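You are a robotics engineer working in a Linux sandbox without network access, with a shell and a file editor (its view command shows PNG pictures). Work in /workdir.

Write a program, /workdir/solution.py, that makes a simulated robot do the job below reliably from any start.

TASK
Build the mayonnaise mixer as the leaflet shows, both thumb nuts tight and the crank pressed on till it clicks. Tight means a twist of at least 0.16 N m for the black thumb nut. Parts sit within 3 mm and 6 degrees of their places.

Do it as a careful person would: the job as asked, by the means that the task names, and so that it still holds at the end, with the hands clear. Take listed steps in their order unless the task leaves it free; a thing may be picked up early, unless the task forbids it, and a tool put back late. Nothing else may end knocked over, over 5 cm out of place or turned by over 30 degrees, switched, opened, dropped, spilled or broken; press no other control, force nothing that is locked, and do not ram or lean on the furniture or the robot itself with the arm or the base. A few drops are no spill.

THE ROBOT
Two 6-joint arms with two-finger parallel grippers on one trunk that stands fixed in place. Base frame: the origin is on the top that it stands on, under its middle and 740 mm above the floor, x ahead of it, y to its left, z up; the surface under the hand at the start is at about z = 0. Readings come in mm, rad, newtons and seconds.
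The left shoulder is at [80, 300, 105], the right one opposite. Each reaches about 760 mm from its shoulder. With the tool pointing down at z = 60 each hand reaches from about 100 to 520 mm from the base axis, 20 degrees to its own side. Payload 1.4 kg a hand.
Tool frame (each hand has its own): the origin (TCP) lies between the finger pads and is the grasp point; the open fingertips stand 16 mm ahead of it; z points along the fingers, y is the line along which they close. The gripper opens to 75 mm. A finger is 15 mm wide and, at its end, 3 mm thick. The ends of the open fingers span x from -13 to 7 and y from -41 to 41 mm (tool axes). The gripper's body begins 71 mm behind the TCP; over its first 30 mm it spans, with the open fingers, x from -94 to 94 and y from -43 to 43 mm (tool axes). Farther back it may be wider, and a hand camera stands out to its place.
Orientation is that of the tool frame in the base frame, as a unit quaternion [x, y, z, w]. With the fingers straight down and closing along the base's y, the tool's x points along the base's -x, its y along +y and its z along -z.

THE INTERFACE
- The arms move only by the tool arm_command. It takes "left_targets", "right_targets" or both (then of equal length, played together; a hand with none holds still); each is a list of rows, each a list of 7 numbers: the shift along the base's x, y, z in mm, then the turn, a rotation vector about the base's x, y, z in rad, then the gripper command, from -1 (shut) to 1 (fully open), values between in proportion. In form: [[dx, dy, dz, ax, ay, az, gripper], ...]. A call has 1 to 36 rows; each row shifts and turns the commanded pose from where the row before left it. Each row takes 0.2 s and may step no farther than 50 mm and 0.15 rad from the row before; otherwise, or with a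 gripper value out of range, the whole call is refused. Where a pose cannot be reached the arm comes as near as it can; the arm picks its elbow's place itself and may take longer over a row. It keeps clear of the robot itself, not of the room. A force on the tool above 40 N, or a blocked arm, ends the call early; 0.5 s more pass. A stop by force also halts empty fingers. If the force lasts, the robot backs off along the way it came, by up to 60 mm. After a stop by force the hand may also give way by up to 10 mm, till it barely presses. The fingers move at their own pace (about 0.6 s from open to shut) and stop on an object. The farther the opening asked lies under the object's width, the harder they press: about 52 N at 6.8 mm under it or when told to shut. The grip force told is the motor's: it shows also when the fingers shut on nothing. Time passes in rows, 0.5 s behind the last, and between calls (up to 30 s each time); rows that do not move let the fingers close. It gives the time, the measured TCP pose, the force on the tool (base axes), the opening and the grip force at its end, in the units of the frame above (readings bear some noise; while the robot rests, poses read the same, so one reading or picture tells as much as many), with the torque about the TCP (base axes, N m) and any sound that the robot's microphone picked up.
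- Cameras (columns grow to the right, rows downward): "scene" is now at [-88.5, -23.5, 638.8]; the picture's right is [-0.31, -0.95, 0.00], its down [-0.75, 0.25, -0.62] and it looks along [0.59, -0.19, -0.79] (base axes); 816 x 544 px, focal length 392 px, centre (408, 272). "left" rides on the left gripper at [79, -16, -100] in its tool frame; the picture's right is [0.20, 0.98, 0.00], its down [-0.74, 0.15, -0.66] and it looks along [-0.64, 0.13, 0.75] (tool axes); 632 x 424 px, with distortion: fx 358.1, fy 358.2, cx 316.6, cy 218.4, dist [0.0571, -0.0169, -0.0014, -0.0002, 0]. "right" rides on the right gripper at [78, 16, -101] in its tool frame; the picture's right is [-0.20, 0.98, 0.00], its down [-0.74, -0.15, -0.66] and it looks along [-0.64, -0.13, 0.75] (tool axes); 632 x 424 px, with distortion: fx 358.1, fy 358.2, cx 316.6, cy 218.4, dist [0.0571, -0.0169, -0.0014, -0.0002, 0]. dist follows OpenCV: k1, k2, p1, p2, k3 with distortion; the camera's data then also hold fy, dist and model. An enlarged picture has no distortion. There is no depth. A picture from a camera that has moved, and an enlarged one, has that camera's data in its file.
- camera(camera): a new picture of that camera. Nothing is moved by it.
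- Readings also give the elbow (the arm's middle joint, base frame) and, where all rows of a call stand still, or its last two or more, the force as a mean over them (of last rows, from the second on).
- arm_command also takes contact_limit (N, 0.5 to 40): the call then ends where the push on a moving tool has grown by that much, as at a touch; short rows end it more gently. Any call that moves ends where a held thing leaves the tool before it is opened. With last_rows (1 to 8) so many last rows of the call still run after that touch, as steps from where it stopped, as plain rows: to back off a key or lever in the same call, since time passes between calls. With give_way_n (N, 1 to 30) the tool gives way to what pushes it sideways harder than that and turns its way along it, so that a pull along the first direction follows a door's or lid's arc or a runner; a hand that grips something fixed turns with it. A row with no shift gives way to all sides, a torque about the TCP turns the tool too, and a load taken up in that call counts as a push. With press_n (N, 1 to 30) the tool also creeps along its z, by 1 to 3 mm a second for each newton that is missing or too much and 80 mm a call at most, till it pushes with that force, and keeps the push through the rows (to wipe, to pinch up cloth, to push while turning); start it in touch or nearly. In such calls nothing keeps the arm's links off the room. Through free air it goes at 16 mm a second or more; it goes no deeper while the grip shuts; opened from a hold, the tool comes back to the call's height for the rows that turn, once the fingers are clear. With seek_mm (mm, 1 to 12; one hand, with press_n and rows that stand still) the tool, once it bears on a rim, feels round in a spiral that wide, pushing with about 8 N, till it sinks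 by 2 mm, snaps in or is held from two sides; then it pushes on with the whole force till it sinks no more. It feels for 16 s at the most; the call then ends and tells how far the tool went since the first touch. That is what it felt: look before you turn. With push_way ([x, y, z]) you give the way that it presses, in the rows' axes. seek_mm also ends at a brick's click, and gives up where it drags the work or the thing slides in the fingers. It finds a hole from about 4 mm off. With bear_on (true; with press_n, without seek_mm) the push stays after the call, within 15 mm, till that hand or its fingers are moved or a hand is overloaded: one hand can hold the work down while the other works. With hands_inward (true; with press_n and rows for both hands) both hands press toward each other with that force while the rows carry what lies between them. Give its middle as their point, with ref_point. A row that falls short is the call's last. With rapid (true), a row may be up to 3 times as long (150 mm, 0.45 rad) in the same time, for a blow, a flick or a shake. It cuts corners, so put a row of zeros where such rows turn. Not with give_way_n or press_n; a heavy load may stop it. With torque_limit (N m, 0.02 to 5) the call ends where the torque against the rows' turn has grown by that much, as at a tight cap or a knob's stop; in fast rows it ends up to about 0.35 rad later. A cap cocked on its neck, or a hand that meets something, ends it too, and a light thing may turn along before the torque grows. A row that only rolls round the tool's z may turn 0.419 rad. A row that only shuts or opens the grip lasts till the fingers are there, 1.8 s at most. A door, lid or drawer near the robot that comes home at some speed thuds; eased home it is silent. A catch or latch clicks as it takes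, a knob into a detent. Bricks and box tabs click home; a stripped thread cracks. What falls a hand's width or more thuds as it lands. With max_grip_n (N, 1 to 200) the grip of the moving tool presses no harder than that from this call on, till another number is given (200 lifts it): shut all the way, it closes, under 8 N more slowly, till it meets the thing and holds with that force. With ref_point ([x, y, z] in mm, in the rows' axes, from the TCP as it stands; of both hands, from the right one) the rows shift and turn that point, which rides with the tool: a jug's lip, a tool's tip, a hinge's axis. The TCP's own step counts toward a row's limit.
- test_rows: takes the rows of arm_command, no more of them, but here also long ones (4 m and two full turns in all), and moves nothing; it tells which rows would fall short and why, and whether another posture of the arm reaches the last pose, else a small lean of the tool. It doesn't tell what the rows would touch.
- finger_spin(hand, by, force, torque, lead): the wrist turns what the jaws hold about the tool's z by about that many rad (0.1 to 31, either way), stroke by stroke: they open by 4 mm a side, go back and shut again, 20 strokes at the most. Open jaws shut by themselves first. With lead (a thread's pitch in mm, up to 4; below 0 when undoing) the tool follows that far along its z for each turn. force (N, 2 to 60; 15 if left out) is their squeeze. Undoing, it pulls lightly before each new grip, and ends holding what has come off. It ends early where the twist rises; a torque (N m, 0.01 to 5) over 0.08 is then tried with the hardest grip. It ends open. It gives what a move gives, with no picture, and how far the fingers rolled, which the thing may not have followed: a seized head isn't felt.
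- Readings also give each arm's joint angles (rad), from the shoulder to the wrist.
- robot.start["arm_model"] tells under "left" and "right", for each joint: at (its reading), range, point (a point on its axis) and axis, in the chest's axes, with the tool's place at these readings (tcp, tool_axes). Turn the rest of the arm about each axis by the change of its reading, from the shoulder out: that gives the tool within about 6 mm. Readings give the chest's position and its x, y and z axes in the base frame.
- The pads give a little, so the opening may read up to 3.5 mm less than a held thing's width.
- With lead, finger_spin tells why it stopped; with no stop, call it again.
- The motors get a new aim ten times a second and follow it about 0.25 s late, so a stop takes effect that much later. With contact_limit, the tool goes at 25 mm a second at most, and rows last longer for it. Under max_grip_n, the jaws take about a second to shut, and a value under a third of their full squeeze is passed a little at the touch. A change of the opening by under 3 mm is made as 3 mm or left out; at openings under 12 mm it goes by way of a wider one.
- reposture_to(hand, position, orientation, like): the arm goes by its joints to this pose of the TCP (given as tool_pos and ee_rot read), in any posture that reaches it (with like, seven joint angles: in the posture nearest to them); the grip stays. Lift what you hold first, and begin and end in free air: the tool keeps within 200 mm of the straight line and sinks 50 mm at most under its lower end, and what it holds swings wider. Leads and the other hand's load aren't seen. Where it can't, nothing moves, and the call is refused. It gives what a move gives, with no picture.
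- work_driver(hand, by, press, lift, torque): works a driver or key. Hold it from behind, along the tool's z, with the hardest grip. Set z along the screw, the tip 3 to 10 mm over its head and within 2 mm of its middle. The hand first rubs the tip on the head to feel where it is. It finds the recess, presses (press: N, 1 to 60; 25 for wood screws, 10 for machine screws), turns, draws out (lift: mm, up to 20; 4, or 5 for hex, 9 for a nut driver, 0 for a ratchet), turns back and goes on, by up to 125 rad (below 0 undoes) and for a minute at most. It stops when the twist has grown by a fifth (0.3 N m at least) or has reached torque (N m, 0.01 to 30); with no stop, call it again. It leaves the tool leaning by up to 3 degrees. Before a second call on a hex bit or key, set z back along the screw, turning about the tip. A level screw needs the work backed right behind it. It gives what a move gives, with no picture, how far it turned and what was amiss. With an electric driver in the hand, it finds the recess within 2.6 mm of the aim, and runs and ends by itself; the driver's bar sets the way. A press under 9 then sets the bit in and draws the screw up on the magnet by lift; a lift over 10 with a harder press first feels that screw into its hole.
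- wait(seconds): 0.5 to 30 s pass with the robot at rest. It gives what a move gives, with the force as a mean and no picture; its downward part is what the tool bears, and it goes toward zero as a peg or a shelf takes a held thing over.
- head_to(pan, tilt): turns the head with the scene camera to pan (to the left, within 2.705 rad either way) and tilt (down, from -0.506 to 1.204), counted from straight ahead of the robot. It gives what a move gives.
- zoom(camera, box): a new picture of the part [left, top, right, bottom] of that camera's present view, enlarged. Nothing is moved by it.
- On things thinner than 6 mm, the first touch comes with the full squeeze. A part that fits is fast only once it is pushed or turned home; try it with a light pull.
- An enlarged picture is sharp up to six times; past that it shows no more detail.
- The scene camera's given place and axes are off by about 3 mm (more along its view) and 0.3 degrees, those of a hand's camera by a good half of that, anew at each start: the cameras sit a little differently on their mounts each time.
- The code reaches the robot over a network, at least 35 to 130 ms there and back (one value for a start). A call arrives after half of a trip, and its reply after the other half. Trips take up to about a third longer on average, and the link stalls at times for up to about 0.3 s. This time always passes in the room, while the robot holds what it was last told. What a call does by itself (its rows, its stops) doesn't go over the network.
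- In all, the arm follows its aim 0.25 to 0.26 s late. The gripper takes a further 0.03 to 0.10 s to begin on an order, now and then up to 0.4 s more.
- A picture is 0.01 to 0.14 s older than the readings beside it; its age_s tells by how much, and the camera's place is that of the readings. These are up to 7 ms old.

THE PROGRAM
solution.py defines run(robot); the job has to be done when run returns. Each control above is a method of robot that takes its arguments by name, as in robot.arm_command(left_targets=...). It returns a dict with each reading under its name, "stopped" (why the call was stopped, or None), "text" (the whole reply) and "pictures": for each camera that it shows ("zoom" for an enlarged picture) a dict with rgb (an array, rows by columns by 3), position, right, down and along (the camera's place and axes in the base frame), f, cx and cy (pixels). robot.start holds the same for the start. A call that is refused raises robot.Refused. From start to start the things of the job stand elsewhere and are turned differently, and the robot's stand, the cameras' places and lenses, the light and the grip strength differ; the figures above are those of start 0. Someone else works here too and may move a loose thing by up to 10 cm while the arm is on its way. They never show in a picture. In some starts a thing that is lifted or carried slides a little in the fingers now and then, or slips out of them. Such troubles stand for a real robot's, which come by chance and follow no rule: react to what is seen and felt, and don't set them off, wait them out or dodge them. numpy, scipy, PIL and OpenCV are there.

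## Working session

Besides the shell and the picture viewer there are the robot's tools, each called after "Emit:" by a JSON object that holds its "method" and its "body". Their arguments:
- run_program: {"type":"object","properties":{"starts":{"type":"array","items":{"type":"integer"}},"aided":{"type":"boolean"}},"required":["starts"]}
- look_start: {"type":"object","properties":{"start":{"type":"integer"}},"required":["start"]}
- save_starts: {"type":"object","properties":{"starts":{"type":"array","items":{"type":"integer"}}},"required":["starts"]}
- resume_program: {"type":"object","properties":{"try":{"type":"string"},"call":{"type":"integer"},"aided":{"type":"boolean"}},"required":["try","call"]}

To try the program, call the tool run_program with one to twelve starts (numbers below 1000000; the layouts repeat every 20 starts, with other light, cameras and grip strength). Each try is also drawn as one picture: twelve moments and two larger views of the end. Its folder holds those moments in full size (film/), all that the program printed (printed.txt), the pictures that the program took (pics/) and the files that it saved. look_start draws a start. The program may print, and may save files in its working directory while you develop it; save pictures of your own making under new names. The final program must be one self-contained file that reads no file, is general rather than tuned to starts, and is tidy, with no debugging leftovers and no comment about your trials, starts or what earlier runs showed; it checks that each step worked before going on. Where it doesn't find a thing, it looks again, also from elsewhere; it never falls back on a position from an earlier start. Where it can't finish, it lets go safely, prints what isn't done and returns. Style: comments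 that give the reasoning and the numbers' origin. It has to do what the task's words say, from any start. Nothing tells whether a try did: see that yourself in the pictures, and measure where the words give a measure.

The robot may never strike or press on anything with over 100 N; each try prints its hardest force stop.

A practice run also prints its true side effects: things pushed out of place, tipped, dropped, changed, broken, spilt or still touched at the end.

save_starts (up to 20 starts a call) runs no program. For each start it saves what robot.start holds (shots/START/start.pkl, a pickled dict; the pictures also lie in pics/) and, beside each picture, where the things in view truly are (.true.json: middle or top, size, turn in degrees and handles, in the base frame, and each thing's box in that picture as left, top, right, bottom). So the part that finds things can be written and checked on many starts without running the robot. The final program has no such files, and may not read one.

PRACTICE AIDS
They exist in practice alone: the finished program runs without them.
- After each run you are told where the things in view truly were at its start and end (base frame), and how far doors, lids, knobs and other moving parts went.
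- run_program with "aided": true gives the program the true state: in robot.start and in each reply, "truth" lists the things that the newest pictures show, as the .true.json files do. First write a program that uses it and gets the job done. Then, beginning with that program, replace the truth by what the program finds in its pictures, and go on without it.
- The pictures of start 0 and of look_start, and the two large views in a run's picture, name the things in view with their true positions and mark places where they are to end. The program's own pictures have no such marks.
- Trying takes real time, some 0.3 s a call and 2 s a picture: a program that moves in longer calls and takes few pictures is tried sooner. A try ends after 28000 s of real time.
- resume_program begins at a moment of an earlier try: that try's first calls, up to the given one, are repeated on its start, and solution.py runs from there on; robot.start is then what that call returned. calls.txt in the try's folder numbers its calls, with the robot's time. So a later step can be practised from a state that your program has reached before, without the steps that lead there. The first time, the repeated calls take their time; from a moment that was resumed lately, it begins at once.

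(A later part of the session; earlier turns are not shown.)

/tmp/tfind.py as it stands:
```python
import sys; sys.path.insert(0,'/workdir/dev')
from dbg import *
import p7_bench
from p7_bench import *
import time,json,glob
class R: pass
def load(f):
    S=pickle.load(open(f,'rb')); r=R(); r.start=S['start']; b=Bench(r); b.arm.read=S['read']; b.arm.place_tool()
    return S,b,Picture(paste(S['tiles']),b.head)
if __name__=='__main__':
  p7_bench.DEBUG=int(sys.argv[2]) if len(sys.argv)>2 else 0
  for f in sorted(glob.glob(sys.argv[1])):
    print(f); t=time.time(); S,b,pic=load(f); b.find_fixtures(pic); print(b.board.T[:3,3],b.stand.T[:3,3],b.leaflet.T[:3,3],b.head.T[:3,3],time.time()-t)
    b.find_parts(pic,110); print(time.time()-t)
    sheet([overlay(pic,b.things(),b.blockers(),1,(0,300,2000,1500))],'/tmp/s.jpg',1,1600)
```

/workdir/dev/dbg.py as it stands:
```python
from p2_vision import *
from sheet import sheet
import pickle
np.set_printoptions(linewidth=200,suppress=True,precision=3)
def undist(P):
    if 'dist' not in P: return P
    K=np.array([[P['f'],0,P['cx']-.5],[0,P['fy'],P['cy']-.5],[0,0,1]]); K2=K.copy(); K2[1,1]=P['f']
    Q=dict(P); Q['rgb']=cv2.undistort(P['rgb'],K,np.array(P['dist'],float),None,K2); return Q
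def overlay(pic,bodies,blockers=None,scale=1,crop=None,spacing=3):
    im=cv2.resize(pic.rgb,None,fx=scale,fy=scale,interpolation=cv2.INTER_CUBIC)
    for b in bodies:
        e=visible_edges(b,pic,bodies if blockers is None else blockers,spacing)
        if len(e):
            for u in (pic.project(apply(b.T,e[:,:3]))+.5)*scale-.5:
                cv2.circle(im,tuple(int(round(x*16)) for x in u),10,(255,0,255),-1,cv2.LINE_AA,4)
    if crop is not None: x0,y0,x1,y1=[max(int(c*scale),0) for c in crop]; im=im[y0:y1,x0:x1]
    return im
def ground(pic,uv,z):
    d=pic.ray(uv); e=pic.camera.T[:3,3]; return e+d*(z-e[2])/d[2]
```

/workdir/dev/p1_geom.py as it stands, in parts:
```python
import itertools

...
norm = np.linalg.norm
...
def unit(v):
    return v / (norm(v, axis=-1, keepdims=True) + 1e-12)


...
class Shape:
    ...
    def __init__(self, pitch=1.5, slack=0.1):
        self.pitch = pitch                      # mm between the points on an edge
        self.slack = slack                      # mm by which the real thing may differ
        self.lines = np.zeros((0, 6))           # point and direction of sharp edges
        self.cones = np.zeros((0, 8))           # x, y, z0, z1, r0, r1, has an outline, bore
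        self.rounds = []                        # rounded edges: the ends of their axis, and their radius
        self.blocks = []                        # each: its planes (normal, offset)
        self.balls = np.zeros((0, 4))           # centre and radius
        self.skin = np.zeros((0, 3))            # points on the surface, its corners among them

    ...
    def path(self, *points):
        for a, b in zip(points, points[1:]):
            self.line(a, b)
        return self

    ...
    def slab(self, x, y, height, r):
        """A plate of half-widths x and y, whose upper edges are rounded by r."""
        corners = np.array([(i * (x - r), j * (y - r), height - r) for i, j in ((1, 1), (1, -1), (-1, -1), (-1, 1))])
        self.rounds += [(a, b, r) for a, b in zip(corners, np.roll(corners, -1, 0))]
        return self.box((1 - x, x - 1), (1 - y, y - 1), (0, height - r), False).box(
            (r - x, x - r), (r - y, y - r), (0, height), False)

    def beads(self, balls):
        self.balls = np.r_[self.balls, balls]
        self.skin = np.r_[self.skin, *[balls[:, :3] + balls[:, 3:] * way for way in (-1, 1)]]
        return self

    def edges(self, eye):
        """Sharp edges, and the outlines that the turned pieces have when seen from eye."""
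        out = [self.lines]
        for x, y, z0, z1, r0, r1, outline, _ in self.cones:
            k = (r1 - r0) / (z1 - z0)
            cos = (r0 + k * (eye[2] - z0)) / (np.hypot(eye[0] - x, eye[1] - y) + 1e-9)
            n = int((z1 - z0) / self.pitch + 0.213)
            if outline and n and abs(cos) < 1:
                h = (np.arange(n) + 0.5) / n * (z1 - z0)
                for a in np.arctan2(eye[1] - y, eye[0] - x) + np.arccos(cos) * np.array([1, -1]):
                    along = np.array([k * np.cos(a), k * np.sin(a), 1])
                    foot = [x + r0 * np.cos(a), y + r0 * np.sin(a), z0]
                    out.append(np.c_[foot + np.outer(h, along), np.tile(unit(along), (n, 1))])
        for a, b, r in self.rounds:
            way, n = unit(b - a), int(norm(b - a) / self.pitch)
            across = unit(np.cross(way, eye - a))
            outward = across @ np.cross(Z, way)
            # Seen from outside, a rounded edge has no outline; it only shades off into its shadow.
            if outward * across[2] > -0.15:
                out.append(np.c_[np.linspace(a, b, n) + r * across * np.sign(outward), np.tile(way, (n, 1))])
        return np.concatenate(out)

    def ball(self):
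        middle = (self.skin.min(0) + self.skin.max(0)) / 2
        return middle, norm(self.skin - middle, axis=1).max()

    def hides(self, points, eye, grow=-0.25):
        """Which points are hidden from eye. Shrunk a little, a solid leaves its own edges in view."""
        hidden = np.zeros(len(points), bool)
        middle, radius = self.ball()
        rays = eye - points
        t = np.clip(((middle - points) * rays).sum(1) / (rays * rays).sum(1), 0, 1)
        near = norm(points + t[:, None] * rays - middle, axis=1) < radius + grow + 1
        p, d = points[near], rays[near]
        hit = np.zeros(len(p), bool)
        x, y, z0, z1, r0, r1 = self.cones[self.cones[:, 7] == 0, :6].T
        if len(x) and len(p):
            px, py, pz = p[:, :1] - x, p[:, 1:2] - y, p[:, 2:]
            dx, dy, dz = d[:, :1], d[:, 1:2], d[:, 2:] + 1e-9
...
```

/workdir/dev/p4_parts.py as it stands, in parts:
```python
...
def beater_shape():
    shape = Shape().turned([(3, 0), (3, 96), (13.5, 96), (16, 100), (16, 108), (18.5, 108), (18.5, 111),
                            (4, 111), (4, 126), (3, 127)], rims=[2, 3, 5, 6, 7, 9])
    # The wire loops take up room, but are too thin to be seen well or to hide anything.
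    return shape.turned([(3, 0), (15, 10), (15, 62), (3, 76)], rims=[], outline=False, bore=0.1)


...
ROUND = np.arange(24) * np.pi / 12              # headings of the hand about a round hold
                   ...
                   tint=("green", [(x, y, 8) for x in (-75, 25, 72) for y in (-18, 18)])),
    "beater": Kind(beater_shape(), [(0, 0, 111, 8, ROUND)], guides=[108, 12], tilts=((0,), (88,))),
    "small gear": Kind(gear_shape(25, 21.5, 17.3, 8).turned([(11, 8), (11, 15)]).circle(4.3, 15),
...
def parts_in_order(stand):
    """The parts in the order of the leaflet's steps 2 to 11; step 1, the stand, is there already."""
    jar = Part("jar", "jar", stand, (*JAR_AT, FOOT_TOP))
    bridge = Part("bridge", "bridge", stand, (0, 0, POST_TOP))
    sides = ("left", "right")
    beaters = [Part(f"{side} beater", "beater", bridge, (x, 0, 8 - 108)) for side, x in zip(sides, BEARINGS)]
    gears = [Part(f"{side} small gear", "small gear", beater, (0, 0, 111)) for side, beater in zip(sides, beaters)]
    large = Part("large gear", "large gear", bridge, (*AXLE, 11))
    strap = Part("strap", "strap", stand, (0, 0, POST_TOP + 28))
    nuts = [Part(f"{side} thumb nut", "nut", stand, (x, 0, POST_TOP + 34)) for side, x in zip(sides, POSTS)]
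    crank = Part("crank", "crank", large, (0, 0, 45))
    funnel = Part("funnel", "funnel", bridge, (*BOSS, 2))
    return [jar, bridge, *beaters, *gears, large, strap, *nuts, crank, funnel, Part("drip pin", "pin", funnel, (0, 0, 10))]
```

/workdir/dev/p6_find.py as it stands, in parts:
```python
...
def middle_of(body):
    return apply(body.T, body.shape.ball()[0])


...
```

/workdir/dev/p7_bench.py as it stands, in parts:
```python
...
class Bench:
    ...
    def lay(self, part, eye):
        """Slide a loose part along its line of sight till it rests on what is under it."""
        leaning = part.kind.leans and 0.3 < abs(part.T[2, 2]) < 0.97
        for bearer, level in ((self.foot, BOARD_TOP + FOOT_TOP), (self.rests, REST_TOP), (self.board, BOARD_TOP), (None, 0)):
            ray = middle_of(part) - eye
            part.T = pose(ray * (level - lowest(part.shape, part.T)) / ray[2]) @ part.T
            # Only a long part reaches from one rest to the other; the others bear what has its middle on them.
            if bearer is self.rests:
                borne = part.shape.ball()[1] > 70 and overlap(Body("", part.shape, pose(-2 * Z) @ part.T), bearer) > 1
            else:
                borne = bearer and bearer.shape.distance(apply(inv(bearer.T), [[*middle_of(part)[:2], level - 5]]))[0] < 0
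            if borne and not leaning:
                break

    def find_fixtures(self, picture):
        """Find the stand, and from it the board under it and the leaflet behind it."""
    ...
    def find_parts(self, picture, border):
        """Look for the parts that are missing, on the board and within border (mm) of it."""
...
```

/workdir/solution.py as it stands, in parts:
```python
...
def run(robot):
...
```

View /tmp/s.jpg

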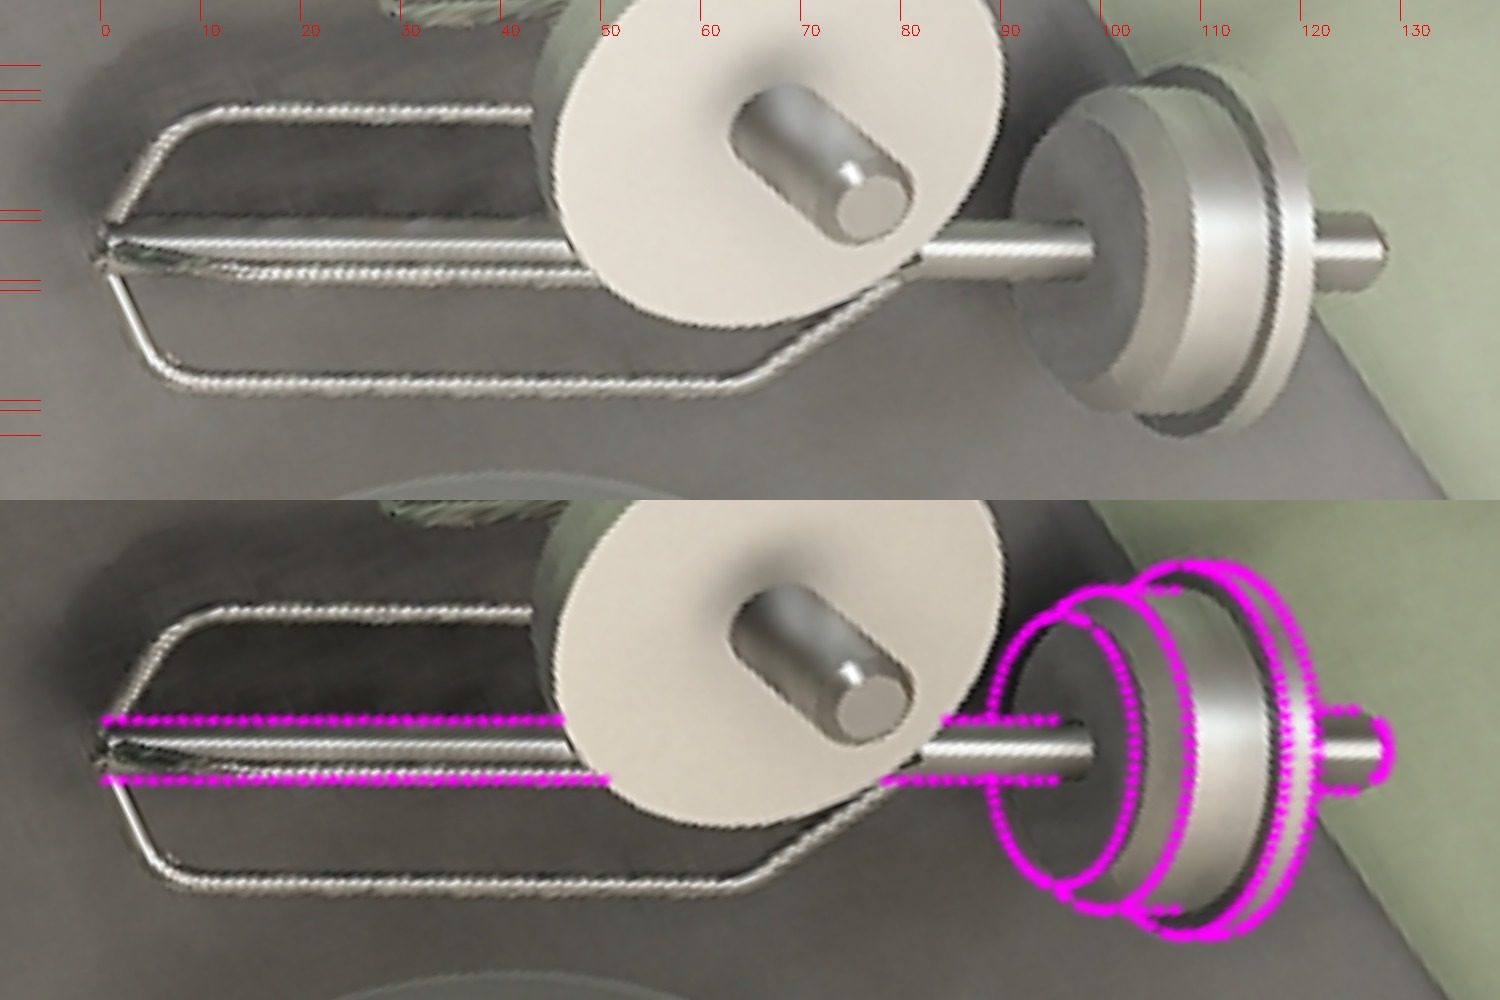

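```bash
cd /workdir; python3 - <<'E'
p='/workdir/dev/p4_parts.py'; s=open(p).read()
s=s.replace("""[(3, 0), (3, 96), (13.5, 96), (16, 100), (16, 108), (18.5, 108), (18.5, 111),
                            (4, 111), (4, 126), (3, 127)], rims=[2, 3, 5, 6, 7, 9])""","""[(3, 75), (3, 98), (13.4, 98), (16.3, 101), (16.3, 109), (18.5, 109), (18.5, 112),
                            (4, 112), (4, 126), (3, 127)], rims=[2, 3, 5, 6, 7, 9])""")
s=s.replace("[(3, 0), (15, 10), (15, 62), (3, 76)]","[(3, 0), (14.7, 8), (14.7, 65), (3, 81)]")
s=s.replace("[(0, 0, 111, 8, ROUND)], guides=[108, 12]","[(0, 0, 112, 8, ROUND)], guides=[109, 11]").replace("8 - 108","8 - 109").replace("(0, 0, 111))","(0, 0, 112))")
open(p,'w').write(s)
E
python3 /tmp/tfind.py 'runs/008_start0/survey.pkl' 1 | awk '/left thumb/{f=1} f' | grep -m1 -B10 'right beater';python3 /tmp/tfind.py 'runs/008_start[23]/survey.pkl' 0 | grep beater
```

```text
      cand 0.32 0.49 [ 465. -547.   29.] 88
      cand 0.31 0.24 [ 465. -546.   29.] 88
      cand 0.29 0.26 [ 451. -550.   30.] 87
      cand 0.29 0.25 [ 480. -521.   31.] 91
      cand 0.28 0.47 [ 401. -485.   30.] 86
      cand 0.28 0.1 [ 458. -220.   31.] 91
      cand 0.28 0.55 [ 401. -481.   31.] 85
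      cand 0.28 0.25 [ 445. -547.   32.] 85
      cand 0.28 0.41 [ 401. -492.   29.] 88
      cand 0.26 0.24 [ 481. -516.   30.] 90
   right beater 0.55 [ 401. -481.   31.] 85 True
   left beater 1.02 [290. -45.  76.] 1 True
   right beater 0.98 [340.  30.  76.] 1 True
   left beater 1.01 [287.  46.  76.] 1 True
   right beater 0.87 [482. -90.  76.] 0 True
```

```bash
cd /workdir; python3 - <<'E'
p='/workdir/dev/p1_geom.py'; s=open(p).read()
s=s.replace("self.rounds = []                        # rounded edges: the ends of their axis, and their radius","self.rounds = []                        # wires and rounded edges: the ends of the axis, radius, is a wire")
s=s.replace("[(a, b, r) for a, b in zip(corners","[(a, b, r, False) for a, b in zip(corners")
s=s.replace("""    def beads(""","""    def wire(self, r, *points):
        self.rounds += [(a, b, r, True) for a, b in zip(np.array(points), np.array(points[1:]))]
        return self

    def beads(""")
a=s.index("        for a, b, r in self.rounds:"); b=s.index("        return np.concatenate(out)\n\n    def ball")
s=s[:a]+'''        for a, b, r, wire in self.rounds:
            way, n = unit(b - a), int(norm(b - a) / self.pitch)
            across = unit(np.cross(way, eye - a))
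            for side in (across, -across):
                # On its near side a plate's rounded edge has no outline; it shades off into its shadow.
                if wire or (side @ np.cross(Z, way) > 0 and side[2] > -0.2):
                    out.append(np.c_[np.linspace(a, b, n) + r * side, np.tile(way, (n, 1))])
'''+s[b:]
open(p,'w').write(s)
p='/workdir/dev/p4_parts.py'; s=open(p).read()
s=s.replace("[(3, 75), (3, 98)","[(3, 0), (3, 98)")
s=s.replace("""    # The wire loops take up room, but are too thin to be seen well or to hide anything.
""","""    for a in np.arange(1, 8, 2) * np.pi / 4:
        shape.wire(1, *[(r * np.cos(a), r * np.sin(a), z) for r, z in ((2, 1), (13.7, 7.5), (13.7, 65), (3, 80))])
    # The loops take up the room that they sweep, but hide nothing.
""")
s=s.replace("guides=[109, 11], tilts=((0,), (88,))","guides=[109, 11], tilts=((0,), (88,)), teeth=4, plain=0.6")
open(p,'w').write(s)
E
python3 /tmp/tfind.py 'runs/008_start0/survey.pkl' 1 | awk '/left thumb/{f=1} f' | grep -m1 -B10 'right beater';python3 /tmp/tfind.py 'runs/008_start[235]/survey.pkl' 0 | grep -E 'beater|^[0-9]'
```

```text
      cand 0.29 0.01 [ 617. -420.   17.] 88
      cand 0.24 0.39 [ 574. -357.   20.] 93
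      cand 0.22 0 [ 594. -183.   17.] 88
      cand 0.22 0 [ 607. -413.   17.] 87
      cand 0.22 0.16 [ 579. -349.   19.] 92
      cand 0.2 1.11 [371.  43.  29.] 87
      cand 0.2 0.21 [ 467. -545.   29.] 87
      cand 0.19 0.1 [ 221. -466.   17.] 88
      cand 0.19 0 [ 604. -265.   17.] 87
      cand 0.18 0.29 [ 337. -213.   41.] 89
   right beater 1.11 [371.  43.  29.] 87 True
   left beater 1.05 [340.  30.  76.] 1 True
   right beater 1.03 [290. -45.  76.] 1 True
21.274303197860718
   left beater 1.01 [287.  46.  76.] 1 True
   right beater 0.98 [482. -90.  76.] 1 True
25.98236608505249
   left beater 1.03 [290.  41.  76.] 1 True
   right beater 1.01 [290. -39.  76.] 0 True
27.001634120941162
```

```bash
cd /workdir; python3 - <<'E'
p='/workdir/dev/p1_geom.py'; s=open(p).read()
s=s.replace("""    def ball(self):
        middle = (self.skin.min(0) + self.skin.max(0)) / 2
        return middle, norm(self.skin - middle, axis=1).max()
""","""    @functools.cached_property
    def middle(self):
        return (self.skin.min(0) + self.skin.max(0)) / 2

    @functools.cached_property
    def radius(self):
        return norm(self.skin - self.middle, axis=1).max()
""").replace("        middle, radius = self.ball()\n","        middle, radius = self.middle, self.radius\n").replace("import itertools","import functools\nimport itertools")
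open(p,'w').write(s)
for f in ('p6_find','p7_bench'):
    p=f'/workdir/dev/{f}.py'; s=open(p).read()
    s=s.replace(".ball()[0]",".middle").replace(".ball()[1]",".radius")
    open(p,'w').write(s)
E
cat > /tmp/prof.py <<'E'
import sys; sys.path.insert(0,'/tmp')
from tfind import *
import cProfile,pstats
S,b,pic=load('runs/008_start5/survey.pkl'); b.find_fixtures(pic)
cProfile.run('b.find_parts(pic,110)','/tmp/p'); pstats.Stats('/tmp/p').sort_stats('cumtime').print_stats(16)
E
python3 /tmp/prof.py | tail -22 | cut -c1-150; python3 - <<'E'
import pickle,numpy as np
for s in range(0,20,3):
    S=pickle.load(open(f'/workdir/shots/{s}/start.pkl','rb')); print(S['left_tool_pos'],S['right_tool_pos'],S['head pan, tilt'] if 'head pan, tilt' in S else [k for k in S if 'head' in k],S['chest position'])
L=pickle.load(open('/workdir/runs/005_start0/log.pkl','rb'))
for P in L:
    if P['cam']!='scene' and P['box'] is not None: print(P['cam'],P['box'],P['rgb'].shape,P['f'],P['cx'],P['cy'],P['along'])
for P in L[:4]: print(P['cam'],P['box'],P['rgb'].shape,P['f'],P['cx'],P['cy'],P['along'])
E
```

```text
   Ordered by: cumulative time
   List reduced from 314 to 16 due to restriction <16>

   ncalls  tottime  percall  cumtime  percall filename:lineno(function)
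        1    0.000    0.000   26.762   26.762 {built-in method builtins.exec}
        1    0.001    0.001   26.762   26.762 <string>:1(<module>)
        1    0.009    0.009   26.761   26.761 /workdir/dev/p7_bench.py:77(find_parts)
       14    0.006    0.000   25.878    1.848 /workdir/dev/p7_bench.py:118(likely)
80993/33674    0.030    0.000   16.781    0.000 {built-in method builtins.sorted}
    12041    0.016    0.000   16.764    0.001 /workdir/dev/p7_bench.py:122(<genexpr>)
    12027    0.357    0.000   16.748    0.001 /workdir/dev/p6_find.py:80(shifted)
    14537    0.466    0.000   11.384    0.001 /workdir/dev/p2_vision.py:99(visible_edges)
    23534    6.097    0.000    7.515    0.000 /workdir/dev/p2_vision.py:190(slide)
     2290    0.016    0.000    6.519    0.003 /workdir/dev/p2_vision.py:115(__init__)
    14751    0.330    0.000    5.598    0.000 /workdir/dev/p2_vision.py:91(hidden)
      420    0.146    0.000    5.182    0.012 /workdir/dev/p2_vision.py:146(fit)
    53623    2.637    0.000    4.641    0.000 /workdir/dev/p1_geom.py:187(hides)
    14537    0.870    0.000    3.066    0.000 /workdir/dev/p1_geom.py:157(edges)
   586169    2.489    0.000    2.489    0.000 {method 'reduce' of 'numpy.ufunc' objects}
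      420    0.007    0.000    2.341    0.006 /workdir/dev/p6_find.py:121(line_up_teeth)


[399.0, 293.0, 114.9] [186.1, -628.3, 116.7] [-0.318, 0.904] [-0.0, 0.2, 105.1]
[398.7, 291.5, 106.7] [185.7, -625.3, 115.8] [-0.536, 0.782] [-0.2, 0.0, 104.9]
[398.3, 292.1, 114.5] [188.0, -627.5, 115.0] [-0.195, 0.756] [-0.1, 0.1, 105.0]
[400.0, 293.4, 113.8] [186.5, -626.0, 116.1] [-0.358, 0.799] [0.1, 0.0, 104.9]
[398.3, 292.6, 115.1] [186.1, -627.2, 116.3] [-0.3, 0.916] [-0.2, -0.1, 105.1]
[400.0, 292.1, 115.3] [187.3, -627.4, 116.2] [-0.284, 1.03] [0.1, -0.0, 104.9]
[399.7, 293.7, 115.9] [187.1, -628.7, 115.8] [-0.548, 1.018] [0.1, -0.3, 105.0]
scene None (544, 816, 3) 392.2 408.0 272.0 [ 0.5871 -0.1933 -0.7861]
scene [np.float64(337.3812082121523), np.float64(225.61066713971113), np.float64(473.3812082121523), np.float64(316.2773338063778)] (544, 816, 3) 2352.2 423.6 278.3 [ 0.5871 -0.1933 -0.7861]
scene [np.float64(437.08652216636), np.float64(199.88689126430793), np.float64(573.08652216636), np.float64(290.5535579309746)] (544, 816, 3) 2352.2 -174.4 432.4 [ 0.5871 -0.1933 -0.7861]
scene [np.float64(350.5133171778842), np.float64(216.60293784238456), np.float64(554.5133171778841), np.float64(352.60293784238456)] (544, 816, 3) 1568.7 230.0 221.6 [ 0.5871 -0.1933 -0.7861]
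```

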